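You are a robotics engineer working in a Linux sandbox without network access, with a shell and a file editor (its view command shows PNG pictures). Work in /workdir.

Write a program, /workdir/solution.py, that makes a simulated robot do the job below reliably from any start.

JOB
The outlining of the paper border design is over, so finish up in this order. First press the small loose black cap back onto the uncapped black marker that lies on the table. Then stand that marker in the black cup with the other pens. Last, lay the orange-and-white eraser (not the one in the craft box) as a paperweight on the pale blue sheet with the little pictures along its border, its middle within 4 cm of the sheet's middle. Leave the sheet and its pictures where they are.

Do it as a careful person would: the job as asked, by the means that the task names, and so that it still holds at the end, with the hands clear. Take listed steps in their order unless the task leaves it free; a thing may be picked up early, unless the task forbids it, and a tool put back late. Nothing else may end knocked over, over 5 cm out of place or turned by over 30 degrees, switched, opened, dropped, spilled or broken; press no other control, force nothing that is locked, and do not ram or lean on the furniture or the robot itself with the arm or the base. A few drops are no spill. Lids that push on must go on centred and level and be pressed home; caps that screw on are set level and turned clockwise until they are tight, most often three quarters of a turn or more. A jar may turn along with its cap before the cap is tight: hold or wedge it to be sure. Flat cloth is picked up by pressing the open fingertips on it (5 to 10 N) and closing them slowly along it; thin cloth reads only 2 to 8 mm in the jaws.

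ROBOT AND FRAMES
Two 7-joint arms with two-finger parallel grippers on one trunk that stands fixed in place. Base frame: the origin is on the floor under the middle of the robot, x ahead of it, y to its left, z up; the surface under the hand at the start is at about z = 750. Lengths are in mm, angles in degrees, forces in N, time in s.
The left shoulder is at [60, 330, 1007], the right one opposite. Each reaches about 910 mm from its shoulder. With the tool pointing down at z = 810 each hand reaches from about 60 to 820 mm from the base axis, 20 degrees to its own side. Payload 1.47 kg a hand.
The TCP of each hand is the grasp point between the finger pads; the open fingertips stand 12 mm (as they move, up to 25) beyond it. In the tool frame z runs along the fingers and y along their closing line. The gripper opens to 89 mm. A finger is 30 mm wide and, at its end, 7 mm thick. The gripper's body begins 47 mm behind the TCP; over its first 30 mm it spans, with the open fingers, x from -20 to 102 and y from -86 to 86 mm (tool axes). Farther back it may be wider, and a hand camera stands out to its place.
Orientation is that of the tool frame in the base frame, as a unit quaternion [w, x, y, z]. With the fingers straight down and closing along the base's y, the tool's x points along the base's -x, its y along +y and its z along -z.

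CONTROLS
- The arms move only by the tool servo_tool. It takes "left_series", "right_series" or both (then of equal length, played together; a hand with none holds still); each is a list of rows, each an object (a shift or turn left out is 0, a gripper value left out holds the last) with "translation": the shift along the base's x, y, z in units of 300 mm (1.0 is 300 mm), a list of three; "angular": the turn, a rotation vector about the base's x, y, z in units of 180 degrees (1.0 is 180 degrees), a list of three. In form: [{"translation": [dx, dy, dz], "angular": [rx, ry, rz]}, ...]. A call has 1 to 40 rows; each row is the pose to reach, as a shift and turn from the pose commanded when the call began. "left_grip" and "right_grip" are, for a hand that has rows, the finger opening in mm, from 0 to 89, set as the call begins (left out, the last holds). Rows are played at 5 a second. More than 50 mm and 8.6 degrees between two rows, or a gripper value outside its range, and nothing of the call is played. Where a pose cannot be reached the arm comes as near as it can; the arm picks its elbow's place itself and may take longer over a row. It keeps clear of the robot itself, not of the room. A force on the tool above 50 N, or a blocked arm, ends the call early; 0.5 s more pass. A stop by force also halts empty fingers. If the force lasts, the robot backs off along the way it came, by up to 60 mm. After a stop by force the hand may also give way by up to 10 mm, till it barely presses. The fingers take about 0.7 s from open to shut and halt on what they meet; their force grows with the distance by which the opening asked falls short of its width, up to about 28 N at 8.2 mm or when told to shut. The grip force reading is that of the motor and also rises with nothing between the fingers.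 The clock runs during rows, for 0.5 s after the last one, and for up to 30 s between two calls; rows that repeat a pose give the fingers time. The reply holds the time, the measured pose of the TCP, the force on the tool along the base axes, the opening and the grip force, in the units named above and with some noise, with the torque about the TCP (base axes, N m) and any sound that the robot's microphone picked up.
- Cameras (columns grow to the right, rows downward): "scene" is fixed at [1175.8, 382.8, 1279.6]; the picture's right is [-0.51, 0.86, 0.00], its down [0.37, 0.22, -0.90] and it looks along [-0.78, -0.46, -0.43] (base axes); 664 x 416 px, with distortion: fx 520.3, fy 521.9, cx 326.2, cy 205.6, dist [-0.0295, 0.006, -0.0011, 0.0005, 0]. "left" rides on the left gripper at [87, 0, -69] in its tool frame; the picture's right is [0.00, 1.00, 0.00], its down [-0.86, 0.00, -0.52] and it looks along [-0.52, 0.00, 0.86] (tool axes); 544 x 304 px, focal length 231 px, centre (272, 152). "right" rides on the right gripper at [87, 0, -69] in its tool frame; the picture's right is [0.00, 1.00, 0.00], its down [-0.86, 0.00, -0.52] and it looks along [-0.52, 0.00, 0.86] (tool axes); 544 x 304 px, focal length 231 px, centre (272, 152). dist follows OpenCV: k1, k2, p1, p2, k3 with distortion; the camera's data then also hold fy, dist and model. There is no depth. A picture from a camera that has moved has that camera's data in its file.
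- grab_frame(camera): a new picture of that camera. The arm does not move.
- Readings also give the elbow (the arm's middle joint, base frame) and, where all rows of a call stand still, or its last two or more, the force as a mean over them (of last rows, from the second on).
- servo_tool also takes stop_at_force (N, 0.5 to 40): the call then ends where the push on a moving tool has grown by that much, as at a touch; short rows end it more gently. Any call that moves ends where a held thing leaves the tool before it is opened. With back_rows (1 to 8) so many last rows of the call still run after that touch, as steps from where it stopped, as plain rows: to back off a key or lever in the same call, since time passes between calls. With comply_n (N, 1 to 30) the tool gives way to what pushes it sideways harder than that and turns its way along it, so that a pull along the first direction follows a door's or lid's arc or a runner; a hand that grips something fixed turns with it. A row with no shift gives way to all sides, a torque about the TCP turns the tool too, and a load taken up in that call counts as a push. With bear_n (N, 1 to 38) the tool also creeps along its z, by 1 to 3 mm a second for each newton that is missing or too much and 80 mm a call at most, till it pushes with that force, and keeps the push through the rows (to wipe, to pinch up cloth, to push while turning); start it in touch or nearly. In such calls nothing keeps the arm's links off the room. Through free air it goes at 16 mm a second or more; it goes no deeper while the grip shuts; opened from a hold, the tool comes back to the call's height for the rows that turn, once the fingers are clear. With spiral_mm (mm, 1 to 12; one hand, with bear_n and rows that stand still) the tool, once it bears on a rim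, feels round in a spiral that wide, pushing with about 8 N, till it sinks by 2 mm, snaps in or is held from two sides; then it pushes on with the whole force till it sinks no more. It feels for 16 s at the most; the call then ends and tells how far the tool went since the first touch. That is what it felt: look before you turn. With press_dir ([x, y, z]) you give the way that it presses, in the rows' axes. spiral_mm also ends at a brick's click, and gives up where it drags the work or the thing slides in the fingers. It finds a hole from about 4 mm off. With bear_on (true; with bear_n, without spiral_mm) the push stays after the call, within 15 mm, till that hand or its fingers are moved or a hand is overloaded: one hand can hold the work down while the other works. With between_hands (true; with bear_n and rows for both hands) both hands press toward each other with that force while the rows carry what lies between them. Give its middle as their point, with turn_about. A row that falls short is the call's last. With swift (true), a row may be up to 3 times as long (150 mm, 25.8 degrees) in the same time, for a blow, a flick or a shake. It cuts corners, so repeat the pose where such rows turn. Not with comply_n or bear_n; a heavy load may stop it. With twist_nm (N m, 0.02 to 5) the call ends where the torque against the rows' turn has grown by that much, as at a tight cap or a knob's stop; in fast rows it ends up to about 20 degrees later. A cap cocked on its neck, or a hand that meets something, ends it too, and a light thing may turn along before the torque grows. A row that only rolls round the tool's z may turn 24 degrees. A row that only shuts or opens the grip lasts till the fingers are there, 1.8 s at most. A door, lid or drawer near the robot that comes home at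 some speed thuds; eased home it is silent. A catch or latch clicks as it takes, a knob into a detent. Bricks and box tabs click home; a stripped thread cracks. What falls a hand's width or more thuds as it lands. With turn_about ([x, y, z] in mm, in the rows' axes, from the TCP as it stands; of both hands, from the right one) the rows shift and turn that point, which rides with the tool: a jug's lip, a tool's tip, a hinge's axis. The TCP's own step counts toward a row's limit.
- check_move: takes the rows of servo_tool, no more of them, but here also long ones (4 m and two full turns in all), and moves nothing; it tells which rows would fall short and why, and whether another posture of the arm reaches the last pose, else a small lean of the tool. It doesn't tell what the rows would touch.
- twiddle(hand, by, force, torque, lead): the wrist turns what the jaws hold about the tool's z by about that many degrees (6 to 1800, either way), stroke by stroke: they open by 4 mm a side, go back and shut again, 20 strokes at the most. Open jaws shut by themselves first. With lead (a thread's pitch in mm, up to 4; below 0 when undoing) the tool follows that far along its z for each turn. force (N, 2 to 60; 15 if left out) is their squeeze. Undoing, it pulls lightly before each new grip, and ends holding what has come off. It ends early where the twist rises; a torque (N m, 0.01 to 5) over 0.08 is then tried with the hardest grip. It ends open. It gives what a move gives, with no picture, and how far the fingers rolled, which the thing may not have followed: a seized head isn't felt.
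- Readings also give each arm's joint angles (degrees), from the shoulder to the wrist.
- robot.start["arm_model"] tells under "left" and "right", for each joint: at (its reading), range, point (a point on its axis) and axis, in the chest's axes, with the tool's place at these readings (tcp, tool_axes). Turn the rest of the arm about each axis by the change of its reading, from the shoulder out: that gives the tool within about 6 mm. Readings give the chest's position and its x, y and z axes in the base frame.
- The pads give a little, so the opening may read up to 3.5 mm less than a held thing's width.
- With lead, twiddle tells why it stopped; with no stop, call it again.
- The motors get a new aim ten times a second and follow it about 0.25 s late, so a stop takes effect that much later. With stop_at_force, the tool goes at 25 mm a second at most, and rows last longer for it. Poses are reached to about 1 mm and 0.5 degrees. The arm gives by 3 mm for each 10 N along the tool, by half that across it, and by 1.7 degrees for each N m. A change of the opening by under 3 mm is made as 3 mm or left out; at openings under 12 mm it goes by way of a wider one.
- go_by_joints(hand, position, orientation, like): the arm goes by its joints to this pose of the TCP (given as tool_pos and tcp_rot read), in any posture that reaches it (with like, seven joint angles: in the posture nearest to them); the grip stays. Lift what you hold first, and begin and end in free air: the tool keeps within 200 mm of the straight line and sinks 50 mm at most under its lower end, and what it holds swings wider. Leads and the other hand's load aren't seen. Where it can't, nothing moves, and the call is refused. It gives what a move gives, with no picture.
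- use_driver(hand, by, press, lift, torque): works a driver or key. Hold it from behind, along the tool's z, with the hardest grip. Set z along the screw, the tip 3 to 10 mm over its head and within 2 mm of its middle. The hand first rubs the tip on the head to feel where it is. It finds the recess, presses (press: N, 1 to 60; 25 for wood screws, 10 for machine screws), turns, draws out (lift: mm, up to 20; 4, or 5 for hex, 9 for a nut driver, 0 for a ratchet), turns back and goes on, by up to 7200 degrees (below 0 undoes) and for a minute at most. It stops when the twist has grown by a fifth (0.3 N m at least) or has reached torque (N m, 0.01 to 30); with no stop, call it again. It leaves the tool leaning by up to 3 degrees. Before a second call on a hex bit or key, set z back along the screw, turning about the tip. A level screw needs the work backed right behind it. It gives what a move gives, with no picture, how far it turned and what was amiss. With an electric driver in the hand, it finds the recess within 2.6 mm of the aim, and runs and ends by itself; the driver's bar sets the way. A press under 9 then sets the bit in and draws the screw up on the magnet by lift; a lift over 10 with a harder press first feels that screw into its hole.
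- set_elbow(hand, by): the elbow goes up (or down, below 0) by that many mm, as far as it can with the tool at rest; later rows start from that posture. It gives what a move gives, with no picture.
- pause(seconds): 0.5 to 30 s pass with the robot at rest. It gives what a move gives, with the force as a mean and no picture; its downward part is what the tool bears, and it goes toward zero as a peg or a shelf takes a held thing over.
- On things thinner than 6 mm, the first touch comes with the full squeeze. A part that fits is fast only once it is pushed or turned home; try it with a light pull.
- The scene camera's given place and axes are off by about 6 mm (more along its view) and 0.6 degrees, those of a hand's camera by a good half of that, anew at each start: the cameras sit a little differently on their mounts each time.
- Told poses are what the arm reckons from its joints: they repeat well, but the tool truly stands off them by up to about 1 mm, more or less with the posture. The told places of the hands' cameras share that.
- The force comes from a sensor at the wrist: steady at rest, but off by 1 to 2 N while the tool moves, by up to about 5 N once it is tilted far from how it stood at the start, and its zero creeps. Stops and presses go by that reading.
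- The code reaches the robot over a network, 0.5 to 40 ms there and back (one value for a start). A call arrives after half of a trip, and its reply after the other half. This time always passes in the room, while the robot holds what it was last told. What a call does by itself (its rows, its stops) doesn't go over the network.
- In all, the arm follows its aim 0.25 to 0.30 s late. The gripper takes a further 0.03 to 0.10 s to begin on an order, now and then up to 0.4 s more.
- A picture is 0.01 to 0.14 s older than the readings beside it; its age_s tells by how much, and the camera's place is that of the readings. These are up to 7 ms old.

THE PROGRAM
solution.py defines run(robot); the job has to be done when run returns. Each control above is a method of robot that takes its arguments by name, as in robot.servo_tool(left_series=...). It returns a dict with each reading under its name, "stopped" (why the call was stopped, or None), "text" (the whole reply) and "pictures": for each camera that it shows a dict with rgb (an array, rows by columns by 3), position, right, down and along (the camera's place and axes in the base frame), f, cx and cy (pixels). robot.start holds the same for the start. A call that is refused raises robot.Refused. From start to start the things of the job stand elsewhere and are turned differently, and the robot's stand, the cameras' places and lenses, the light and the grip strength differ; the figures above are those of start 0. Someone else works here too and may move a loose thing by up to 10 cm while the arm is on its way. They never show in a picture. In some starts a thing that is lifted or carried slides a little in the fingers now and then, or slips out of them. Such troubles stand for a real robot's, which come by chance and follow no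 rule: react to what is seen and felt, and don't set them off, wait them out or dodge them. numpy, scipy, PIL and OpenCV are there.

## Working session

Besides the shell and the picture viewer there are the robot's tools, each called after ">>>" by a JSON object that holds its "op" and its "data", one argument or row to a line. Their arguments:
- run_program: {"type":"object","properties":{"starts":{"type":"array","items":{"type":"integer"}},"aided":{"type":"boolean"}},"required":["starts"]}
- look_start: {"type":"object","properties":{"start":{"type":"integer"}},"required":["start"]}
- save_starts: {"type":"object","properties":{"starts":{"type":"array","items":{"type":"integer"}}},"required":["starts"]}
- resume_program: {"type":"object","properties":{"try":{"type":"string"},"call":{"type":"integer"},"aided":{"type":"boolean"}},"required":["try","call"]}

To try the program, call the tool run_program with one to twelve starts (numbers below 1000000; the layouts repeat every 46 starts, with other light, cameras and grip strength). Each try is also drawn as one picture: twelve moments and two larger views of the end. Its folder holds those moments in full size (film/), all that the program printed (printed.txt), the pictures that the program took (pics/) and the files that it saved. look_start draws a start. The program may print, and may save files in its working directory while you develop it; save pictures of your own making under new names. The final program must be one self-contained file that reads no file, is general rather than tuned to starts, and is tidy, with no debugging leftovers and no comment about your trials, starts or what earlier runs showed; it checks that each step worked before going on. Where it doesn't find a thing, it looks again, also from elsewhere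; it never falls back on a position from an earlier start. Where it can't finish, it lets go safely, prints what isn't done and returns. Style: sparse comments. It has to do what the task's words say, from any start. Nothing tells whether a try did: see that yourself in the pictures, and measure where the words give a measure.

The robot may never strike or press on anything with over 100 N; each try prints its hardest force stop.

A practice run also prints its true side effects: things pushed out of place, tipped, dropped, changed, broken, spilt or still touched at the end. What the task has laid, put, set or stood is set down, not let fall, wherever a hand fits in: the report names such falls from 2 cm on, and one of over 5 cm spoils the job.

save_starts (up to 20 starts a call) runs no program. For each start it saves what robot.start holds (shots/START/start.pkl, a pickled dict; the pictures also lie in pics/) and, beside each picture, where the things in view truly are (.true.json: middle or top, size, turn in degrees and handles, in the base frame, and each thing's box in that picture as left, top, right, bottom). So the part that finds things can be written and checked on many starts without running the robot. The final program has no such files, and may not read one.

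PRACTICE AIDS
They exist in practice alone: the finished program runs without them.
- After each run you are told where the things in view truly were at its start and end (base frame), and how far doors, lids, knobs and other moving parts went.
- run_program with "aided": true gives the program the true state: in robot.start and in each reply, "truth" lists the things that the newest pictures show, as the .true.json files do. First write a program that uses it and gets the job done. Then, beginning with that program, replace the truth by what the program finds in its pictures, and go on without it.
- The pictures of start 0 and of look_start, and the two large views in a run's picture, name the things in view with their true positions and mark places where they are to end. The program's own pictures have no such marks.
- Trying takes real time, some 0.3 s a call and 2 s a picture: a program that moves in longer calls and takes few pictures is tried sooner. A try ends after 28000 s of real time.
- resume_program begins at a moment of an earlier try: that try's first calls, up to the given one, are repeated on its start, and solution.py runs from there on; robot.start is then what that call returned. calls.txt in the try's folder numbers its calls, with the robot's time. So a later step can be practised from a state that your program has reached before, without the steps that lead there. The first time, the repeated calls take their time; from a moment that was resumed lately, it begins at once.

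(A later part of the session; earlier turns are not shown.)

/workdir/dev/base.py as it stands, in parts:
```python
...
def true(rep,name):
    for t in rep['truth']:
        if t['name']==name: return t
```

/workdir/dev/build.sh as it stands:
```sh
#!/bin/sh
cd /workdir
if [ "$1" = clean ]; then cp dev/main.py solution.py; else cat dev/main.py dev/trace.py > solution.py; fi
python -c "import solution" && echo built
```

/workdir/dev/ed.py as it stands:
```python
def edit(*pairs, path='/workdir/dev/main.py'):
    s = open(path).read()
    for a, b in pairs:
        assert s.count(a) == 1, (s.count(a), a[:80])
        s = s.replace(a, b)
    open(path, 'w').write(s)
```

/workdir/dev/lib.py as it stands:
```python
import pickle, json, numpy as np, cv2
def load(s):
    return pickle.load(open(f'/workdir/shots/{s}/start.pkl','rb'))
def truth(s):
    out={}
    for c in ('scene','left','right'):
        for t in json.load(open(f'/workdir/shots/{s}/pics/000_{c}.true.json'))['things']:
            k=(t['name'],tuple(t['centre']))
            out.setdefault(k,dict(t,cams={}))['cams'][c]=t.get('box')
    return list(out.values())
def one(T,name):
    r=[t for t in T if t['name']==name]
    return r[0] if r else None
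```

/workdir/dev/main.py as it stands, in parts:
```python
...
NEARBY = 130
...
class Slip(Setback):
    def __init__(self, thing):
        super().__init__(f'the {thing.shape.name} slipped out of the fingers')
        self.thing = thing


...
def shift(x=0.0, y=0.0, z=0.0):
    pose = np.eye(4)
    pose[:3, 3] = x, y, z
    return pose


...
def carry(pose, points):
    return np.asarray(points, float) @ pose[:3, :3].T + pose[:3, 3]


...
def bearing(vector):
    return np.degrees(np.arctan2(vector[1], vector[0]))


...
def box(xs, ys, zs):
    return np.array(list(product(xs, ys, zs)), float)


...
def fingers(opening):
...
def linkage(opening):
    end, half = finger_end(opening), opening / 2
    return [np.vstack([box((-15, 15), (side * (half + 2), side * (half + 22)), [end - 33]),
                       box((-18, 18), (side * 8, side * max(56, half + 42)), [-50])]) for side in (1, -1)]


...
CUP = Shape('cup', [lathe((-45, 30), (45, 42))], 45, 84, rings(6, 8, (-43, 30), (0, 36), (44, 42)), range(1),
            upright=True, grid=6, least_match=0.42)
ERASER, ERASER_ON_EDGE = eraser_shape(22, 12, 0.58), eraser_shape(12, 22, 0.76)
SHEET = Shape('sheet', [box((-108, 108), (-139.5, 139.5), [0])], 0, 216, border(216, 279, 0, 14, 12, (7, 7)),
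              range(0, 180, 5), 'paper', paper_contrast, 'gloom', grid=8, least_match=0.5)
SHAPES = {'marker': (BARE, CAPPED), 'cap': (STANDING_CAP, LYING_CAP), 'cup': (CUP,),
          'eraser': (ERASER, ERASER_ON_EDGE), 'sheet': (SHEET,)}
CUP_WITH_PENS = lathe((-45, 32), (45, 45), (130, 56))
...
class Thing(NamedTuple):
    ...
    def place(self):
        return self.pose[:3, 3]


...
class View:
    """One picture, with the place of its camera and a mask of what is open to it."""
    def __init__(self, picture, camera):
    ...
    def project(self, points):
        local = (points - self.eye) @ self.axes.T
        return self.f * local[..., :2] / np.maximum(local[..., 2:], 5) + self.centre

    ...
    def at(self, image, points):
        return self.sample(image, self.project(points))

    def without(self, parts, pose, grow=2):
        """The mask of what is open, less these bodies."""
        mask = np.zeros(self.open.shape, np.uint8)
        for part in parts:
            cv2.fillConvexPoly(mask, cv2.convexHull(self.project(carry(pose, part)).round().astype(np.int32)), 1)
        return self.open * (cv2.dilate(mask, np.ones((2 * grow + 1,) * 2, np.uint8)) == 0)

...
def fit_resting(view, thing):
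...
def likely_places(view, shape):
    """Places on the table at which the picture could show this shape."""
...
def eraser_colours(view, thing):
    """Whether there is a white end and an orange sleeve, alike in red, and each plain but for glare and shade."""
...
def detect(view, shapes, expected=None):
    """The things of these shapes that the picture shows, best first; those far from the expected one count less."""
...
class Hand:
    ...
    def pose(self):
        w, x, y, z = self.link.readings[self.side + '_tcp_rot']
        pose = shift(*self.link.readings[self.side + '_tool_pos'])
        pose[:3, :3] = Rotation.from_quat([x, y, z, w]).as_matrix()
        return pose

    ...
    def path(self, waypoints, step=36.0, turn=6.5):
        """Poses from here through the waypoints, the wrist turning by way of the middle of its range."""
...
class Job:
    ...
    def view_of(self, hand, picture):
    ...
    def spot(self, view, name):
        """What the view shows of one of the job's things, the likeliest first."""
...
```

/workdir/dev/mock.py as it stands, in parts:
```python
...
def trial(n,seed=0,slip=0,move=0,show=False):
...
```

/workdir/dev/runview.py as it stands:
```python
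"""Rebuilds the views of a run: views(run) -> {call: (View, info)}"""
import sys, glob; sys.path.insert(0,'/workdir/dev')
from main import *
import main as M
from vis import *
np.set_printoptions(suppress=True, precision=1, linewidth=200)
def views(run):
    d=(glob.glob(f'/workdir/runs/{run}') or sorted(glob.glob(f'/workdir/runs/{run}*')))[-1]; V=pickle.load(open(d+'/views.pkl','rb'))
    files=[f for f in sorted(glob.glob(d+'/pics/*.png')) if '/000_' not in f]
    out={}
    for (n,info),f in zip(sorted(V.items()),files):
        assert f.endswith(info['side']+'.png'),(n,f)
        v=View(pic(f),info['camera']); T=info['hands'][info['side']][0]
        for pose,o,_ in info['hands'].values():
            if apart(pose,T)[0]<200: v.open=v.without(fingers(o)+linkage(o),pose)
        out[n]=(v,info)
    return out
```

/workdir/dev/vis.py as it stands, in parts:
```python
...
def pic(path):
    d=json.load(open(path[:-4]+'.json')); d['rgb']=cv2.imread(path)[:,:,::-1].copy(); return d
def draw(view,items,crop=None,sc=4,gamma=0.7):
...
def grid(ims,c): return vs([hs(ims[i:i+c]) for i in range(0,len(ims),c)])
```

View /workdir/pics/g.png

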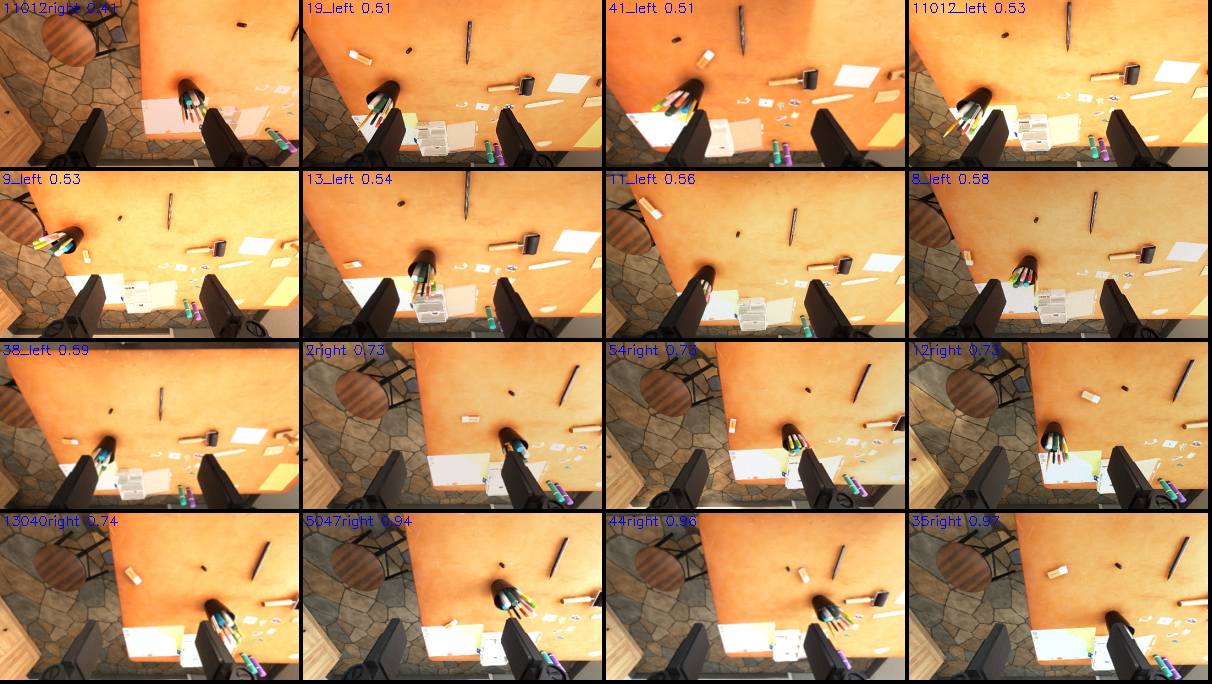

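```bash
cd /workdir && cp dev/main.py dev/main_before_tint.py && python3 - <<'E'
import sys; sys.path.insert(0,'/workdir/dev')
from ed import edit
edit(('''    def __init__(self, picture, camera):
        self.rgb = picture['rgb'].astype(np.float32)
''','''    def __init__(self, picture, camera, blue_gain=1.0):
        self.rgb = np.minimum(picture['rgb'] * [1, 1, blue_gain], 255).astype(np.float32)
'''),
('''        self.mount, self.mount_match = inv(self.pose) @ camera, 0.0
''','''        self.mount, self.mount_match = inv(self.pose) @ camera, 0.0
        self.blue_gain = self.balance(picture)
'''),
('''    def calibrate(self, picture):''','''    def balance(self, picture):
        """The gain for blue that takes a warm cast out of the camera's pictures, judged by the grey fingers."""
        view = View(picture, self.mount)
        red, _, blue = view.rgb[view.without(fingers(self.opening), np.eye(4), 0) == 0].T
        return float(np.clip(0.7 * np.median(red / (blue + 0.5)), 1, 2)) ** 0.25

    def calibrate(self, picture):'''),
('''        view = View(picture, hand.pose @ hand.mount)''','''        view = View(picture, hand.pose @ hand.mount, hand.blue_gain)'''))
E
awk 'length>120' dev/main.py
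cat > /tmp/d8.py <<'E'
import sys; sys.path.insert(0,'/workdir/dev')
from runview import *
MOUNT=shift(87,0,-69)@np.array([[0,-.857,-.515,0],[1,0,0,0],[0,-.515,.857,0],[0,0,0,1.]])
d='/workdir/runs/044_start11012/pics/'
class H: mount=MOUNT; opening=89
G={s:Hand.balance(H,pic(d+f'000_{s}.png')) for s in ('left','right')}; print(G)
for f in sorted(glob.glob(d+'*right.png')):
    n=int(f.split('/')[-1][:3])
    if 0<n<103 or n>285: continue
    p=pic(f); cam=shift(*p['position']); cam[:3,:3]=np.column_stack([p['right'],p['down'],p['along']])
    out=[]
    for g in (1,G['right']):
        v=View(p,cam,g); v.open=v.without(fingers(89)+linkage(89),cam@inv(MOUNT))
        out.append([[t.place[:2].round().astype(int).tolist() for t in detect(v,SHAPES[k])[:1]] for k in ('sheet','eraser')])
    print(n,*out,sep='   |   ')
E
python3 /tmp/d8.py
```

```text
{'left': 1.068031463296547, 'right': 1.1359121611847167}
0   |   [[], []]   |   [[[786, -101]], []]
103   |   [[], []]   |   [[], []]
107   |   [[], []]   |   [[], []]
111   |   [[], []]   |   [[], [[241, -167]]]
114   |   [[], []]   |   [[], []]
118   |   [[[789, -113]], []]   |   [[[789, -113]], []]
121   |   [[[785, -112]], []]   |   [[[785, -112]], []]
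125   |   [[], []]   |   [[], []]
128   |   [[], []]   |   [[], []]
133   |   [[], []]   |   [[], []]
136   |   [[[789, -113]], []]   |   [[[789, -113]], []]
140   |   [[], []]   |   [[], [[236, -175]]]
147   |   [[], []]   |   [[], [[239, -175]]]
151   |   [[[786, -112]], []]   |   [[[786, -112]], []]
155   |   [[], []]   |   [[[789, -112]], []]
158   |   [[], []]   |   [[], []]
164   |   [[], []]   |   [[], [[535, 366]]]
171   |   [[], []]   |   [[], []]
174   |   [[], []]   |   [[], []]
178   |   [[], []]   |   [[], []]
182   |   [[], []]   |   [[], []]
185   |   [[], [[228, -174]]]   |   [[], [[228, -174]]]
189   |   [[], []]   |   [[], [[229, -175]]]
192   |   [[], [[236, -174]]]   |   [[], [[236, -174]]]
196   |   [[], []]   |   [[], []]
201   |   [[], []]   |   [[], []]
217   |   [[], []]   |   [[[785, -112]], [[787, -113]]]
220   |   [[[790, -109]], [[789, -112]]]   |   [[[790, -109]], [[789, -112]]]
223   |   [[[784, -100]], []]   |   [[[785, -111]], [[786, -114]]]
227   |   [[], []]   |   [[], [[789, -113]]]
230   |   [[[786, -113]], [[787, -114]]]   |   [[[786, -113]], [[787, -114]]]
234   |   [[], [[785, -114]]]   |   [[], [[785, -114]]]
238   |   [[], []]   |   [[[788, -112]], []]
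241   |   [[[789, -113]], [[788, -114]]]   |   [[[789, -113]], [[788, -114]]]
244   |   [[], []]   |   [[], []]
250   |   [[], []]   |   [[], []]
257   |   [[], []]   |   [[], []]
262   |   [[], []]   |   [[], []]
266   |   [[[781, -111]], []]   |   [[[781, -111]], []]
269   |   [[[784, -100]], []]   |   [[[784, -100]], [[786, -115]]]
272   |   [[[782, -113]], [[781, -115]]]   |   [[[782, -113]], [[781, -115]]]
276   |   [[], [[775, -114]]]   |   [[], [[775, -114]]]
280   |   [[[784, -114]], [[783, -116]]]   |   [[[784, -114]], [[783, -116]]]
283   |   [[], []]   |   [[], []]
```

```bash
cd /workdir && cat > dev/t25.py <<'E'
import sys; sys.path.insert(0,'/workdir/dev')
from runview import *
from multiprocessing import Pool
class Rb:
    def __init__(s,st): s.start=st
N={'marker':'permanent marker','eraser':'eraser','sheet':'border sheet','cup':'pen cup'}
def job(n):
    st=pickle.load(open(f'/workdir/shots/{n}/start.pkl','rb')); out=[]
    tr=sum([json.load(open(f'/workdir/shots/{n}/pics/000_{s}.true.json'))['things'] for s in ('left','right','scene')],[])
    for use in (0,1):
        J=Job(Rb(st))
        for h in J.link.hands:
            g=h.blue_gain
            if g<1.005: continue
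            if not use: h.blue_gain=1.0
            v=J.view_of(h,st['pictures'][h.side])
            for name in ('cup','marker','cap','eraser','sheet'):
                f=J.spot(v,name)
                if name=='cup' and f: J.known['cup']=f[0]
                if name=='cap': T=[np.array(t['centre'])+[0,0,0] for t in tr if t['name']=='permanent marker cap'] or [np.array(t['centre'])+[13,-180,11] for t in tr if t['name']=='permanent marker']
                else: T=[np.array(t['centre']) for t in tr if t['name']==N[name]]
                out.append((n,h.side,name,use,round(g,2),'none' if not f else 'ok' if min([norm(x-f[0].place) for x in T],default=999)<30 else 'FALSE'))
    return out
if __name__=='__main__':
    with Pool(2) as p: R=sum(p.map(job,range(60),1),[])
    print(sorted({(r[4],r[0],r[1]) for r in R})[-8:])
    for name in ('cup','marker','cap','eraser','sheet'):
        print(name,[dict(Counter(r[5] for r in R if r[2]==name and r[3]==u)) for u in (0,1)],[(r[0],r[1],r[3]) for r in R if r[2]==name and r[5]=='FALSE'][:8])
E
time OMP_NUM_THREADS=1 python3 dev/t25.py
```

```text
[(1.04, 46, 'left'), (1.04, 48, 'left'), (1.05, 11, 'left'), (1.06, 13, 'left'), (1.06, 41, 'left'), (1.07, 9, 'left'), (1.08, 52, 'left'), (1.09, 19, 'left')]
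cup [{'ok': 33, 'none': 1}, {'ok': 33, 'none': 1}] []
marker [{'ok': 34}, {'ok': 34}] []
cap [{'ok': 32, 'FALSE': 2}, {'ok': 31, 'FALSE': 3}] [(6, 'right', 0), (6, 'right', 1), (19, 'right', 1), (32, 'left', 0), (32, 'left', 1)]
eraser [{'ok': 30, 'none': 3, 'FALSE': 1}, {'ok': 30, 'none': 3, 'FALSE': 1}] [(32, 'left', 1), (50, 'left', 0)]
sheet [{'FALSE': 8, 'ok': 13, 'none': 13}, {'FALSE': 9, 'ok': 13, 'none': 12}] [(6, 'left', 0), (6, 'left', 1), (13, 'left', 0), (13, 'left', 1), (19, 'left', 1), (24, 'left', 0), (24, 'left', 1), (26, 'left', 0)]
real	3m12.128s
user	5m39.322s
sys	0m35.287s
```

```bash
cd /workdir && cat > /tmp/d9.py <<'E'
import sys; sys.path.insert(0,'/workdir/dev')
from runview import *
MOUNT=shift(87,0,-69)@np.array([[0,-.857,-.515,0],[1,0,0,0],[0,-.515,.857,0],[0,0,0,1.]])
ims=[]
def show(v,t,txt):
    r=fit_resting(v,t)
    u,w=v.project(t.place).astype(int); R=(110 if t.shape is SHEET else 45)
    x0,y0=np.clip(u-R,0,544-2*R),np.clip(w-R,0,304-2*R)
    im=cv2.resize(draw(v,[(t.shape.parts,t.pose)],(x0,y0,x0+2*R,y0+2*R),3,1),(290,290)); cv2.putText(im,f'{txt} m{r.match:.2f} {t.place[:2].round()}',(2,14),0,.45,(255,0,0),1); ims.append(im)
p=pic('/workdir/runs/044_start11012/pics/164_right.png'); cam=shift(*p['position']); cam[:3,:3]=np.column_stack([p['right'],p['down'],p['along']])
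v=View(p,cam,1.136); v.open=v.without(fingers(89)+linkage(89),cam@inv(MOUNT)); t=detect(v,SHAPES['eraser'])[0]; show(v,t,f'164 edge{t.shape is ERASER_ON_EDGE}')
class Rb:
    def __init__(s,st): s.start=st
for n,side,name in ((6,1,'cap'),(19,1,'cap'),(32,0,'cap'),(32,0,'eraser'),(6,0,'sheet'),(13,0,'sheet'),(24,0,'sheet')):
    st=pickle.load(open(f'/workdir/shots/{n}/start.pkl','rb')); J=Job(Rb(st)); h=J.link.hands[side]
    v=J.view_of(h,st['pictures'][h.side]); c=J.spot(v,'cup')
    if c: J.known['cup']=c[0]
    f=J.spot(v,name)
    if f: show(v,f[0],f'{n} {name}')
cv2.imwrite('/workdir/pics/g.png',grid(ims,4))
E
python3 /tmp/d9.py
```

```text
Traceback (most recent call last):
  File "/tmp/d9.py", line 11, in <module>
    v=View(p,cam,1.136); v.open=v.without(fingers(89)+linkage(89),cam@inv(MOUNT)); t=detect(v,SHAPES['eraser'])[0]; show(v,t,f'164 edge{t.shape is ERASER_ON_EDGE}')
                                                                                     ~~~~~~~~~~~~~~~~~~~~~~~~~~^^^
IndexError: list index out of range
```

View /workdir/pics/g.png

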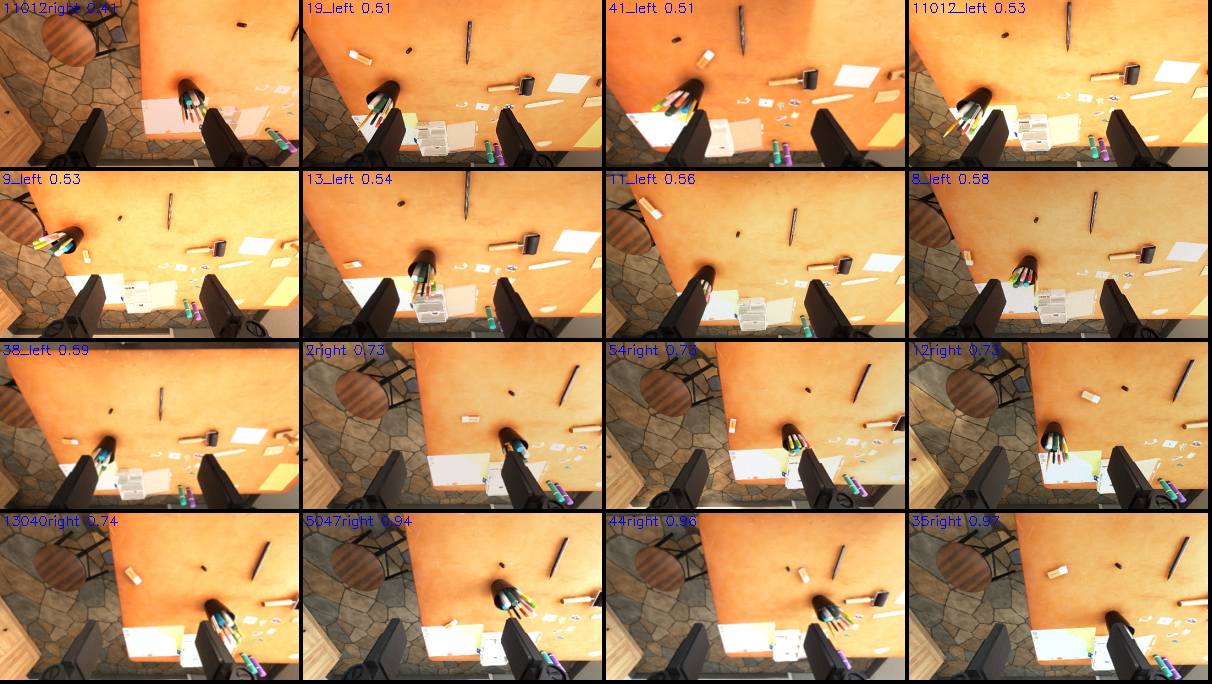

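```bash
cd /workdir && sed -i 's/1.136)/1.1359121611847167)/' /tmp/d9.py && python3 /tmp/d9.py
```

```text
(no output)
```

View /workdir/pics/g.png

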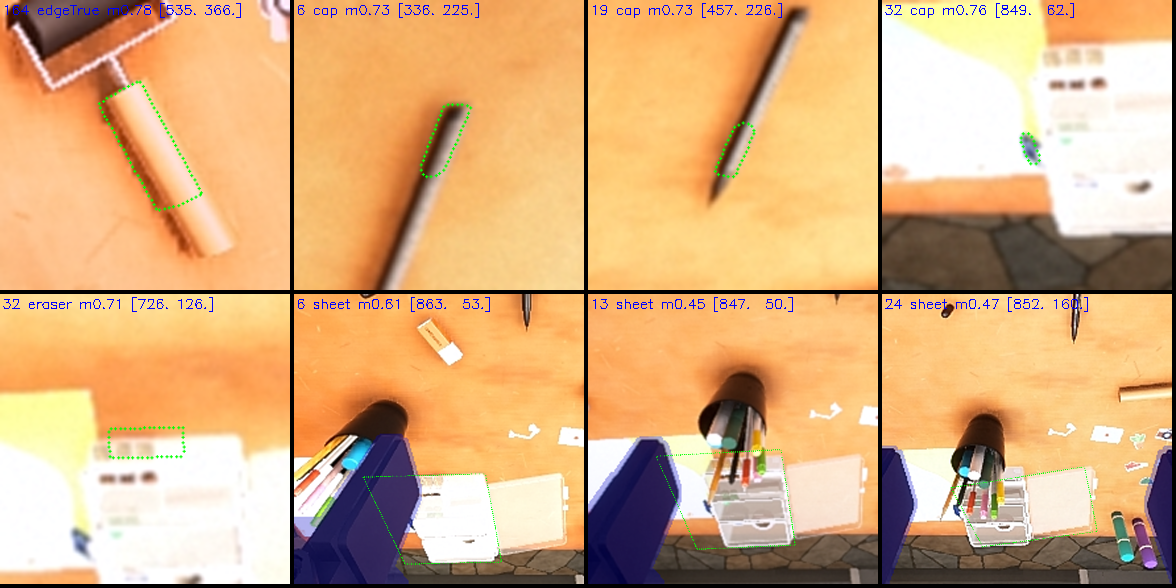

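```bash
cd /workdir && python3 - <<'E'
import sys; sys.path.insert(0,'/workdir/dev')
from ed import edit
edit(('''        places = likely_places(view, shape)
        if not len(places):''','''        places = likely_places(view, shape)
        if shape is ERASER_ON_EDGE:  # it only comes to lie so by tumbling from where it was
            places = places[norm(places - expected.place, axis=1) < 2 * NEARBY] if expected else []
        if not len(places):'''))
E
cat > dev/t26.py <<'E'
import sys; sys.path.insert(0,'/workdir/dev')
from runview import *
import os
from multiprocessing import Pool
MOUNT=shift(87,0,-69)@np.array([[0,-.857,-.515,0],[1,0,0,0],[0,-.515,.857,0],[0,0,0,1.]])
class H: mount=MOUNT; opening=89
def job(d):
    out=[]; fs=sorted(glob.glob(d+'/pics/*[tt].png'))
    if len(fs)<12 or not os.path.exists(d+'/pics/000_left.png'): return out
    G={s:Hand.balance(H,pic(d+f'/pics/000_{s}.png')) for s in ('left','right')}
    for f in fs[14:]:
        p=pic(f); cam=shift(*p['position']); cam[:3,:3]=np.column_stack([p['right'],p['down'],p['along']])
        if cam[2,3]<1020: continue
        v=View(p,cam,G['left' if 'left' in f else 'right']); v.open=v.without(fingers(89)+linkage(89),cam@inv(MOUNT))
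        got=[]
        for t in detect(v,[SHEET]):
            if any(norm(t.place-g)<25 for g in got): continue
            got.append(t.place); r=fit_resting(v,t)
            off=norm(v.project(t.place)-v.centre)
            out.append((f[14:],len(got),t.place[:2].round().tolist(),round(float(r.match),2),round(r.seen,2),round(float(r.weakest),2),int(norm(v.eye-t.place)),int(off)))
    return out
if __name__=='__main__':
    ds=sorted(glob.glob('/workdir/runs/0[34]*'))[-48:]
    with Pool(2) as p: R=sum(p.map(job,ds,1),[])
    pickle.dump(R,open('/workdir/dev/t26.pkl','wb'))
    true=[r for r in R if 745<r[2][0]<870 and -185<r[2][1]<-30 and min(abs(r[2][0]-x) for x in (787,837))<16 and min(abs(r[2][1]-y) for y in (-56,-106,-156))<16]
    false=[r for r in R if r not in true]
    print(len(true),len(false)); print('true centred',np.percentile([r[3] for r in true if r[7]<60],[0,2,5,20,50]).round(2).tolist())
    for r in sorted(false,key=lambda r:-r[3])[:25]: print(r)
E
time OMP_NUM_THREADS=1 timeout 560 python3 dev/t26.py
```

```text
149 74
true centred [0.5, 0.5, 0.51, 0.54, 0.68]
('042_start1003/pics/150_right.png', 3, [786.0, -29.0], 0.89, 0.96, 0.66, 330, 20)
('035_start37/pics/130_right.png', 2, [793.0, -88.0], 0.86, 0.98, 0.52, 523, 157)
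('036_start47/pics/179_right.png', 2, [785.0, -29.0], 0.81, 0.96, 0.63, 331, 17)
('042_start1003/pics/133_right.png', 2, [787.0, -88.0], 0.8, 0.99, 0.35, 525, 153)
('035_start35/pics/100_right.png', 2, [789.0, -140.0], 0.79, 1.0, 0.38, 522, 153)
('043_start6000/pics/167_left.png', 1, [811.0, 18.0], 0.68, 0.63, 0.0, 519, 229)
('043_start8010/pics/120_right.png', 2, [824.0, -132.0], 0.68, 0.62, 0.0, 533, 182)
('035_start41/pics/114_right.png', 2, [817.0, -182.0], 0.67, 0.63, 0.0, 562, 207)
('035_start38/pics/137_right.png', 2, [867.0, -135.0], 0.66, 0.6, 0.0, 474, 205)
('036_start45/pics/211_right.png', 2, [821.0, -142.0], 0.65, 0.66, 0.0, 551, 197)
('036_start45/pics/228_right.png', 1, [821.0, 186.0], 0.65, 0.64, 0.0, 451, 202)
('035_start38/pics/126_right.png', 2, [867.0, -134.0], 0.62, 0.67, 0.0, 542, 186)
('042_start2011/pics/208_right.png', 2, [820.0, -190.0], 0.62, 0.63, 0.0, 591, 219)
('044_start12026/pics/129_right.png', 2, [818.0, -139.0], 0.62, 0.69, 0.0, 518, 167)
('042_start1003/pics/150_right.png', 2, [789.0, -87.0], 0.61, 0.88, 0.11, 329, 20)
('044_start11012/pics/092_right.png', 2, [820.0, -142.0], 0.61, 0.65, 0.0, 488, 132)
('036_start70/pics/135_right.png', 2, [788.0, -139.0], 0.6, 0.89, 0.07, 329, 26)
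('036_start70/pics/157_right.png', 2, [787.0, -138.0], 0.6, 0.87, 0.11, 328, 21)
('036_start70/pics/182_right.png', 2, [787.0, -140.0], 0.6, 0.87, 0.11, 328, 22)
('044_start11012/pics/314_right.png', 1, [821.0, 162.0], 0.6, 1.0, 0.27, 395, 39)
('030_start22/pics/101_right.png', 2, [827.0, -192.0], 0.59, 0.69, 0.0, 583, 217)
('042_start1003/pics/176_right.png', 2, [789.0, -86.0], 0.59, 0.88, 0.07, 328, 23)
('043_start6000/pics/150_left.png', 2, [819.0, -131.0], 0.59, 0.68, 0.0, 443, 175)
('035_start37/pics/147_right.png', 3, [789.0, -30.0], 0.58, 0.96, 0.06, 332, 18)
('036_start45/pics/224_right.png', 2, [821.0, -143.0], 0.58, 0.71, 0.01, 480, 198)
real	2m24.623s
user	4m19.429s
sys	0m22.506s
```

```bash
cd /workdir && cat > dev/t27.py <<'E'
import sys; sys.path.insert(0,'/workdir/dev')
from runview import *
import os
from multiprocessing import Pool
MOUNT=shift(87,0,-69)@np.array([[0,-.857,-.515,0],[1,0,0,0],[0,-.515,.857,0],[0,0,0,1.]])
class H: mount=MOUNT; opening=89
def plain(view, thing, tol):
    points = carry(thing.pose, box(range(-80, 81, 10), range(-100, 101, 10), [0])).reshape(17, 21, 3)
    shown, colours = view.at(view.open, points) > 0.9, view.at(view.rgb, points)
    steps = norm(np.gradient(colours, axis=(0, 1)), axis=(0, 3))
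    return float(((steps < tol) & (view.at(view.paper, points) > 0.3))[shown].mean())
def job(f):
    d=os.path.dirname(f); side='left' if 'left' in f else 'right'
    p=pic(f); cam=shift(*p['position']); cam[:3,:3]=np.column_stack([p['right'],p['down'],p['along']])
    v=View(p,cam,Hand.balance(H,pic(d+f'/000_{side}.png'))); v.open=v.without(fingers(89)+linkage(89),cam@inv(MOUNT))
    c=detect(v,[CUP])
    if c: v.open=v.without([CUP_WITH_PENS],c[0].pose,0)
    out=[];got=[]
    for t in detect(v,[SHEET]):
        if any(norm(t.place-g)<25 for g in got): continue
        got.append(t.place); r=fit_resting(v,t)
        out.append((f[9:],len(got),t.place[:2].round().tolist(),round(float(r.match),2),[round(plain(v,t,k),2) for k in (8,12,18)],int(norm(v.eye-t.place)),int(norm(v.project(t.place)-v.centre))))
    return out
if __name__=='__main__':
    R=pickle.load(open('/workdir/dev/t26.pkl','rb'))
    fs=sorted({'/workdir/runs/'+r[0] for r in R})+sorted(glob.glob('/workdir/shots/*/pics/000_[lr]*.png'))
    with Pool(2) as p: R=sum(p.map(job,fs,4),[])
    pickle.dump(R,open('/workdir/dev/t27.pkl','wb'))
E
time OMP_NUM_THREADS=1 timeout 560 python3 dev/t27.py; cat > /tmp/d10.py <<'E'
import pickle,numpy as np
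R=[r for r in pickle.load(open('/workdir/dev/t27.pkl','rb')) if r[1]==1]
ok=lambda r: min(abs(r[2][0]-x) for x in (787,837))<22 and min(abs(r[2][1]-y) for y in (-56,-106,-156))<22
T=[r for r in R if ok(r)]; F=[r for r in R if not ok(r)]
print(len(T),len(F))
for r in sorted(T,key=lambda r:r[4][1])[:10]: print('T',r)
for r in sorted([r for r in T if r[5]<420],key=lambda r:r[4][1])[:5]: print('Tnear',r)
for r in sorted([r for r in T if r[5]<420],key=lambda r:r[3])[:5]: print('Tnear match',r)
for r in sorted(F,key=lambda r:-r[4][1])[:22]: print('F',r)
E
python3 /tmp/d10.py
```

```text
202 33
T ('shots/13/pics/000_left.png', 1, [816.0, -140.0], 0.72, [0.51, 0.51, 0.51], 692, 155)
T ('shots/33/pics/000_left.png', 1, [787.0, -169.0], 0.56, [0.53, 0.53, 0.54], 760, 134)
T ('runs/030_start32/pics/246_right.png', 1, [788.0, -51.0], 0.73, [0.47, 0.62, 0.74], 330, 0)
T ('runs/044_start13040/pics/143_right.png', 1, [790.0, -159.0], 0.67, [0.56, 0.67, 0.72], 325, 1)
T ('runs/042_start3020/pics/163_right.png', 1, [783.0, -155.0], 0.63, [0.59, 0.68, 0.72], 325, 1)
T ('shots/39/pics/000_left.png', 1, [786.0, -155.0], 0.74, [0.65, 0.68, 0.69], 717, 108)
T ('runs/035_start41/pics/163_right.png', 1, [786.0, -154.0], 0.56, [0.63, 0.69, 0.74], 324, 1)
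T ('shots/28/pics/000_left.png', 1, [789.0, -111.0], 0.71, [0.62, 0.69, 0.71], 747, 112)
T ('shots/9/pics/000_left.png', 1, [779.0, -99.0], 0.71, [0.69, 0.69, 0.69], 741, 111)
T ('runs/030_start26/pics/228_right.png', 1, [788.0, -160.0], 0.8, [0.63, 0.7, 0.74], 327, 7)
Tnear ('runs/030_start32/pics/246_right.png', 1, [788.0, -51.0], 0.73, [0.47, 0.62, 0.74], 330, 0)
Tnear ('runs/044_start13040/pics/143_right.png', 1, [790.0, -159.0], 0.67, [0.56, 0.67, 0.72], 325, 1)
Tnear ('runs/042_start3020/pics/163_right.png', 1, [783.0, -155.0], 0.63, [0.59, 0.68, 0.72], 325, 1)
Tnear ('runs/035_start41/pics/163_right.png', 1, [786.0, -154.0], 0.56, [0.63, 0.69, 0.74], 324, 1)
Tnear ('runs/030_start26/pics/228_right.png', 1, [788.0, -160.0], 0.8, [0.63, 0.7, 0.74], 327, 7)
Tnear match ('runs/030_start24/pics/220_right.png', 1, [790.0, -103.0], 0.5, [0.89, 0.91, 0.91], 387, 21)
Tnear match ('runs/030_start16/pics/123_right.png', 1, [839.0, -102.0], 0.51, [0.87, 0.88, 0.89], 325, 7)
Tnear match ('runs/030_start30/pics/110_right.png', 1, [788.0, -157.0], 0.51, [0.83, 0.88, 0.91], 333, 2)
Tnear match ('runs/030_start30/pics/157_right.png', 1, [788.0, -157.0], 0.51, [0.62, 0.71, 0.76], 333, 1)
Tnear match ('runs/042_start2011/pics/221_right.png', 1, [787.0, -160.0], 0.52, [0.73, 0.88, 0.89], 332, 0)
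F ('runs/043_start8010/pics/120_right.png', 1, [824.0, -132.0], 0.69, [0.86, 0.86, 0.88], 533, 182)
F ('shots/59/pics/000_left.png', 1, [855.0, 147.0], 0.51, [0.8, 0.86, 0.95], 750, 94)
F ('shots/37/pics/000_left.png', 1, [860.0, 207.0], 0.51, [0.78, 0.83, 0.85], 749, 92)
F ('shots/34/pics/000_right.png', 1, [827.0, -188.0], 0.6, [0.78, 0.79, 0.82], 714, 89)
F ('shots/49/pics/000_left.png', 1, [860.0, 151.0], 0.51, [0.75, 0.79, 0.88], 737, 90)
F ('shots/35/pics/000_left.png', 1, [844.0, 150.0], 0.51, [0.74, 0.78, 0.85], 727, 85)
F ('shots/6/pics/000_left.png', 1, [861.0, 52.0], 0.6, [0.72, 0.77, 0.83], 695, 129)
F ('shots/18/pics/000_right.png', 1, [821.0, -129.0], 0.6, [0.75, 0.76, 0.76], 638, 104)
F ('shots/46/pics/000_left.png', 1, [863.0, 47.0], 0.72, [0.71, 0.73, 0.76], 685, 123)
F ('shots/53/pics/000_left.png', 1, [910.0, 4.0], 0.5, [0.71, 0.73, 0.76], 741, 123)
F ('runs/044_start11012/pics/324_left.png', 1, [806.0, 146.0], 0.52, [0.65, 0.72, 0.74], 468, 136)
F ('shots/21/pics/000_right.png', 1, [773.0, 64.0], 0.52, [0.66, 0.7, 0.75], 714, 105)
F ('shots/3/pics/000_left.png', 1, [870.0, 51.0], 0.64, [0.56, 0.7, 0.79], 699, 119)
F ('shots/43/pics/000_left.png', 1, [812.0, -141.0], 0.51, [0.63, 0.65, 0.68], 768, 122)
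F ('shots/24/pics/000_left.png', 1, [859.0, 161.0], 0.47, [0.57, 0.63, 0.73], 733, 96)
F ('shots/34/pics/000_left.png', 1, [861.0, 92.0], 0.51, [0.54, 0.62, 0.69], 745, 101)
F ('shots/0/pics/000_left.png', 1, [868.0, 51.0], 0.56, [0.51, 0.61, 0.68], 687, 120)
F ('runs/044_start11012/pics/289_left.png', 1, [812.0, 149.0], 0.5, [0.51, 0.57, 0.74], 458, 140)
F ('shots/51/pics/000_left.png', 1, [829.0, 17.0], 0.16, [0.49, 0.57, 0.61], 736, 98)
F ('runs/030_start24/pics/240_left.png', 1, [812.0, 150.0], 0.52, [0.55, 0.56, 0.64], 458, 139)
F ('shots/26/pics/000_left.png', 1, [872.0, 1.0], 0.62, [0.45, 0.56, 0.67], 746, 115)
F ('shots/29/pics/000_left.png', 1, [909.0, 147.0], 0.57, [0.55, 0.56, 0.59], 715, 113)
real	3m4.616s
user	5m25.573s
sys	0m38.097s
```

```bash
cd /workdir && cat > /tmp/d10.py <<'E'
import pickle,numpy as np
R=pickle.load(open('/workdir/dev/t27.pkl','rb'))
on=lambda r: r[2][1]<-15
F=[r for r in R if not on(r) and r[5]<600]
for r in sorted(F,key=lambda r:r[5])[:14]: print('F',r)
T=[r for r in R if on(r) and r[1]==1 and r[5]<450]
print(len(T),np.percentile([r[4][2] for r in T],[0,2,10,50]),np.percentile([r[4][1] for r in T],[0,2,10,50]))
sv={}
for r in R:
    if r[0].startswith('shots') and r[1]==1: sv.setdefault(r[0].split('/')[1],{})['r' if 'right' in r[0] else 'l']=r
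print('survey none',60-len(sv),'false',[(k,(v.get('r') or v['l'])[2]) for k,v in sv.items() if not on(v.get('r') or v['l'])])
E
python3 /tmp/d10.py
```

```text
F ('runs/030_start26/pics/194_right.png', 1, [810.0, 120.0], 0.51, [0.15, 0.16, 0.19], 370, 88)
F ('runs/044_start11012/pics/314_right.png', 2, [829.0, 31.0], 0.54, [0.34, 0.35, 0.36], 376, 74)
F ('runs/043_start6000/pics/195_left.png', 1, [816.0, 154.0], 0.56, [0.13, 0.15, 0.2], 378, 38)
F ('runs/043_start6000/pics/233_left.png', 2, [814.0, 155.0], 0.52, [0.11, 0.13, 0.17], 380, 39)
F ('runs/030_start26/pics/198_right.png', 2, [816.0, 108.0], 0.52, [0.14, 0.17, 0.19], 383, 36)
F ('runs/044_start11012/pics/314_right.png', 1, [821.0, 162.0], 0.6, [0.11, 0.12, 0.14], 395, 39)
F ('runs/030_start24/pics/264_right.png', 1, [811.0, 164.0], 0.55, [0.14, 0.15, 0.17], 402, 37)
F ('runs/035_start40/pics/112_right.png', 2, [825.0, 182.0], 0.52, [0.44, 0.49, 0.54], 442, 194)
F ('runs/036_start45/pics/228_right.png', 1, [821.0, 186.0], 0.65, [0.36, 0.38, 0.42], 451, 202)
F ('runs/030_start24/pics/240_left.png', 1, [812.0, 150.0], 0.52, [0.55, 0.56, 0.64], 458, 139)
F ('runs/044_start11012/pics/289_left.png', 1, [812.0, 149.0], 0.5, [0.51, 0.57, 0.74], 458, 140)
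F ('runs/044_start11012/pics/317_right.png', 1, [783.0, 12.0], 0.52, [0.21, 0.22, 0.25], 463, 145)
F ('runs/044_start11012/pics/324_left.png', 1, [806.0, 146.0], 0.52, [0.65, 0.72, 0.74], 468, 136)
F ('runs/043_start6000/pics/167_left.png', 1, [811.0, 18.0], 0.68, [0.24, 0.27, 0.3], 519, 229)
79 [0.72  0.72  0.748 0.87 ] [0.62   0.6756 0.71   0.84  ]
survey none 1 false [('21', [773.0, 64.0]), ('26', [872.0, 1.0]), ('53', [910.0, 4.0])]
```

```bash
cd /workdir && python3 - <<'E'
import sys; sys.path.insert(0,'/workdir/dev')
from ed import edit
edit(('''def convincing(view, shape, result):''','''def plain_share(view, thing):
    """How much of a sheet's inner part is plain paper."""
    points = carry(thing.pose, box(range(-80, 81, 10), range(-100, 101, 10), [0])).reshape(17, 21, 3)
    steps = norm(np.gradient(view.at(view.rgb, points), axis=(0, 1)), axis=(0, 3))
    shown = view.at(view.open, points) > 0.9
    return np.sum(shown & (steps < 18) & (view.at(view.paper, points) > 0.3)) / max(shown.sum(), 1)


def convincing(view, shape, result):'''),
('''    return shape.name != 'eraser' or eraser_colours(view, thing)
''','''    if shape.name == 'eraser':
        return eraser_colours(view, thing)
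    return shape is not SHEET or plain_share(view, thing) > 0.48
'''))
E
awk 'length>120' dev/main.py; python3 -m pyflakes dev/main.py 2>/dev/null; python3 /tmp/d8.py | cut -d'|' -f2 | tr -d ' ' | tr '\n' ' '; (OMP_NUM_THREADS=1 timeout 400 python3 dev/mock.py "range(1,46,8)" "[2]" 0.0005 0.1 | tail -1 | cut -c1-200); sh dev/build.sh clean
```

```text
{'left':1.068031463296547,'right':1.1359121611847167} [[],[]] [[],[]] [[],[]] [[],[]] [[],[]] [[[789,-113]],[]] [[[785,-112]],[]] [[],[]] [[],[]] [[],[]] [[[789,-113]],[]] [[],[]] [[],[]] [[[786,-112]],[]] [[],[]] [[],[]] [[],[]] [[],[]] [[],[]] [[],[]] [[],[]] [[],[[228,-174]]] [[],[]] [[],[[236,-174]]] [[],[]] [[],[]] [[],[]] [[[790,-109]],[[789,-112]]] [[[784,-100]],[]] [[],[]] [[[786,-113]],[[787,-114]]] [[],[[785,-114]]] [[],[]] [[[789,-113]],[[788,-114]]] [[],[]] [[],[]] [[],[]] [[],[]] [[[781,-111]],[]] [[[784,-100]],[]] [[[782,-113]],[[781,-115]]] [[],[[775,-114]]] [[[784,-114]],[[783,-116]]] [[],[]] 6 of 6 {'q3': 102, 'q5': 82, 'q7': 165, 'dev': 195, 'short': 0, 'noroute': 0} [('marker slipped out of fingers.', 12), ('there is no way to get at eraser.', 7), ('cap slipped out of fingers.', 1), ('c
built
```

```bash
cd /workdir && (python3 /tmp/d8.py | awk -F'|' '{print $1 $3}' | tr -d ' ' | tr '\n' ' ' > /tmp/o1.txt &) ; OMP_NUM_THREADS=1 timeout 400 python3 dev/mock.py "range(1,46,8)" "[2]" 0.0005 0.1 | cut -c1-330; cat /tmp/o1.txt; echo; sed -n 1,200p dev/mock.py | grep -n "ok\b\|def \|argv" | head -40
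```

```text
9/209 ok off0 calls308 cpu26 carry6201 cup15 hands15 q398 q582 q7165 dev195 resets24 6x marker slipped out of fingers.
33/233 ok off0 calls262 cpu18 carry5185 cup13 hands17 q3102 q566 q7156 dev117 resets20 5x marker slipped out of fingers.
6 of 6 {'q3': 102, 'q5': 82, 'q7': 165, 'dev': 195, 'short': 0, 'noroute': 0} [('marker slipped out of fingers.', 12), ('there is no way to get at eraser.', 7), ('cap slipped out of fingers.', 1), ('cap had to be moved to a better place first.', 1), ('eraser slipped out of fingers.', 1), ('Stopping: too many setbacks.', 1), ('No
{'left':1.068031463296547,'right':1.1359121611847167} 0[[[786,-101]],[]] 103[[],[]] 107[[],[]] 111[[],[[241,-167]]] 114[[],[]] 118[[[789,-113]],[]] 121[[[785,-112]],[]] 125[[],[]] 128[[],[]] 133[[],[]] 136[[[789,-113]],[]] 140[[],[[236,-175]]] 147[[],[[239,-175]]] 151[[[786,-112]],[]] 155[[[789,-112]],[]] 158[[],[]] 164[[],[]] 171[[],[]] 174[[],[]] 178[[],[]] 182[[],[]] 185[[],[[228,-174]]] 189[[],[[229,-175]]] 192[[],[[236,-174]]] 196[[],[]] 201[[],[]] 217[[[785,-112]],[[787,-113]]] 220[[[790,-109]],[[789,-112]]] 223[[[785,-111]],[[786,-114]]] 227[[],[[789,-113]]] 230[[[786,-113]],[[787,-114]]] 234[[],[[785,-114]]] 238[[[788,-112]],[]] 241[[[789,-113]],[[788,-114]]] 244[[],[]] 250[[],[]] 257[[],[]] 262[[],[]] 266[[[781,-111]],[]] 269[[[784,-100]],[[786,-115]]] 272[[[782,-113]],[[781,-115]]] 276[[],[[775,-114]]] 280[[[784,-114]],[[783,-116]]] 283[[],[]] 
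9:def Tof(p,R): T=np.eye(4); T[:3,:3]=R; T[:3,3]=p; return T
12:    def __init__(s,n,seed,slip,move):
17:        def c(name):
26:    def T(s,h): p,R,_,_=s.arm[h].fk(s.q[h]); return Tof(p,R)
27:    def reply(s,stopped=None):
34:    def poses(s,h,rows):
39:    def check_move(s,**k):
46:    def land(s,name,shape,p,spread):
50:            ok=x>s.edge[0]+20 and y>s.edge[1]+20 and x<sh[0]+100 and not(x>sh[0]-130 and y>sh[1]+110)
53:                    op=carry(o.pose,o.shape.balls()[:,:3]); ok&=norm(pts[:,None,:2]-op[:,:2],axis=2).min()>(45 if k=='cup' else 25)+(35 if name=='cup' else 0)
54:            if ok: break
56:    def grip(s,h,g):
79:    def near(s,posts,B,h):
84:    def audit(s,h):
92:    def servo_tool(s,stop_at_force=None,**k):
120:    def go_by_joints(s,hand,position,orientation,like):
128:    def __init__(s,hand): s.T=hand.pose@hand.mount; s.open=1
129:    def without(s,*a): return 1
130:    def sees(s,p):
132:def patch(R):
133:    def look(self,hand): R.calls+=1; return Eye(hand)
134:    def spot(self,view,name):
139:    Job.look=look; Job.spot=spot
144:    def push(self,direction,limit,stroke):
147:    def travel(self,hand,goal,*a,**k):
151:def trial(n,seed=0,slip=0,move=0,show=False):
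154:        def write(s,x):
163:    ok=R.incup and 0<=off<40 and not any(R.held.values())
166:    return ok,f"{n}/{seed} {'ok' if ok else 'FAIL'} off{off:.0f} calls{R.calls} cpu{time.process_time()-t:.0f} carry{R.carried:.0f} "+' '.join(f'{k}{v:.0f}' for k,v in R.stats.items() if v)+' '+'; '.join(f'{v}x {k}' for k,v in msgs.items()),dict(R.stats),msgs
167:def _t(a): return trial(*a)
169:    a=sys.argv[1:]
176:        for ok,text,st,_ in res:
177:            if not ok or st['cup']<3 or st['hands']<0 or st['q5']>110 or st['q3']>80: print(text[:420])
```

```bash
cd /workdir && sed -n 46,55p dev/mock.py; sed -n 151,180p dev/mock.py; cat > /tmp/m.py <<'E'
import sys; sys.path.insert(0,'/workdir/dev')
import mock
from mock import *
import main as M
sw=M.Job.sweep
def sweep(self,thing):
    print('SWEEP',thing.shape is M.ERASER_ON_EDGE,thing.place.round(),round(M.bearing(thing.pose[:3,0])),'sheet',self.known['sheet'].place.round(),'cup',self.known['cup'].place.round(),file=sys.stderr)
    return sw(self,thing)
M.Job.sweep=sweep
for n in (1,17,25,41): print(mock.trial(n,200+n,0.0005,0.1)[1][:300],file=sys.stderr)
E
OMP_NUM_THREADS=1 python3 /tmp/m.py 2>&1 | uniq | head -20
```

```text
    def land(s,name,shape,p,spread):
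        for _ in range(200):
            a=s.rng.uniform(0,6.3); d=s.rng.uniform(0.2,1)*spread; x,y=p[0]+d*np.cos(a),p[1]+d*np.sin(a); sh=s.w['sheet'].place
            t=Thing(shape,shape.resting(x,y,s.rng.uniform(0,360))); pts=carry(t.pose,shape.balls()[:,:3])
            ok=x>s.edge[0]+20 and y>s.edge[1]+20 and x<sh[0]+100 and not(x>sh[0]-130 and y>sh[1]+110)
            for k,o in s.w.items():
                if k not in(name,'sheet'):
                    op=carry(o.pose,o.shape.balls()[:,:3]); ok&=norm(pts[:,None,:2]-op[:,:2],axis=2).min()>(45 if k=='cup' else 25)+(35 if name=='cup' else 0)
            if ok: break
        s.w[name]=t; s.log.append(f'LAND {name} {t.place} {bearing(t.pose[:3,0]):.0f}')
def trial(n,seed=0,slip=0,move=0,show=False):
    R=Mock(n,seed,slip,move); patch(R); out=io.StringIO(); t=time.process_time()
    class Tee(io.StringIO):
        def write(s,x):
            if x.strip(): R.log.append('PRINT '+x.strip())
            return super().write(x)
    out=Tee()
    with contextlib.redirect_stdout(out):
        try: M.run(R)
        except Exception as e:
            import traceback; print('CRASH',traceback.format_exc()[-400:])
    off=norm((R.w['eraser'].place-R.w['sheet'].place)[:2]) if 'eraser' in R.w else -1
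    ok=R.incup and 0<=off<40 and not any(R.held.values())
    msgs=collections.Counter(l.replace('Trying again: ','').replace('the ','') for l in out.getvalue().splitlines() if l!='Done.')
    if show: print('\n'.join(R.log))
    return ok,f"{n}/{seed} {'ok' if ok else 'FAIL'} off{off:.0f} calls{R.calls} cpu{time.process_time()-t:.0f} carry{R.carried:.0f} "+' '.join(f'{k}{v:.0f}' for k,v in R.stats.items() if v)+' '+'; '.join(f'{v}x {k}' for k,v in msgs.items()),dict(R.stats),msgs
def _t(a): return trial(*a)
if __name__=='__main__':
    a=sys.argv[1:]
    if a[0]=='one': print(trial(int(a[1]),int(a[2]),float(a[3]),float(a[4]),True)[1])
    else:
        from multiprocessing import Pool
        jobs=[(n,seed*100+n,float(a[2]),float(a[3])) for seed in eval(a[1]) for n in eval(a[0])]
        with Pool(2) as p: res=p.map(_t,jobs,1)
        open('/workdir/dev/mock.out','w').write('\n'.join(r[1] for r in res))
        for ok,text,st,_ in res:
            if not ok or st['cup']<3 or st['hands']<0 or st['q5']>110 or st['q3']>80: print(text[:420])
        print(sum(r[0] for r in res),'of',len(res),{k:round(max(r[2].get(k,0) for r in res)) for k in ('q3','q5','q7','dev','short','noroute')},sum((r[3] for r in res),collections.Counter()).most_common(12))
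SWEEP False [803. -89. 756.] -170 sheet [787. -56. 750.] cup [ 659. -108.  795.]
1/201 ok off37 calls199 cpu196 carry2439 cup23 hands17 q378 q574 q7157 dev5 resets5 1x marker slipped out of fingers.; 1x cap slipped out of fingers.; 1x cap had to be moved to a better place first.; 1x eraser slipped out of fingers.; 7x there is no way to get at eraser.; 1x Stopping: too many setba
17/217 ok off24 calls114 cpu8 carry2284 cup14 hands15 q334 q573 q7154 dev6 resets4 
25/225 ok off0 calls111 cpu9 carry2101 cup19 hands15 q332 q572 q7154 dev5 resets3 
41/241 ok off0 calls111 cpu5 carry2330 cup29 hands15 q348 q566 q7157 dev21 resets3 
```

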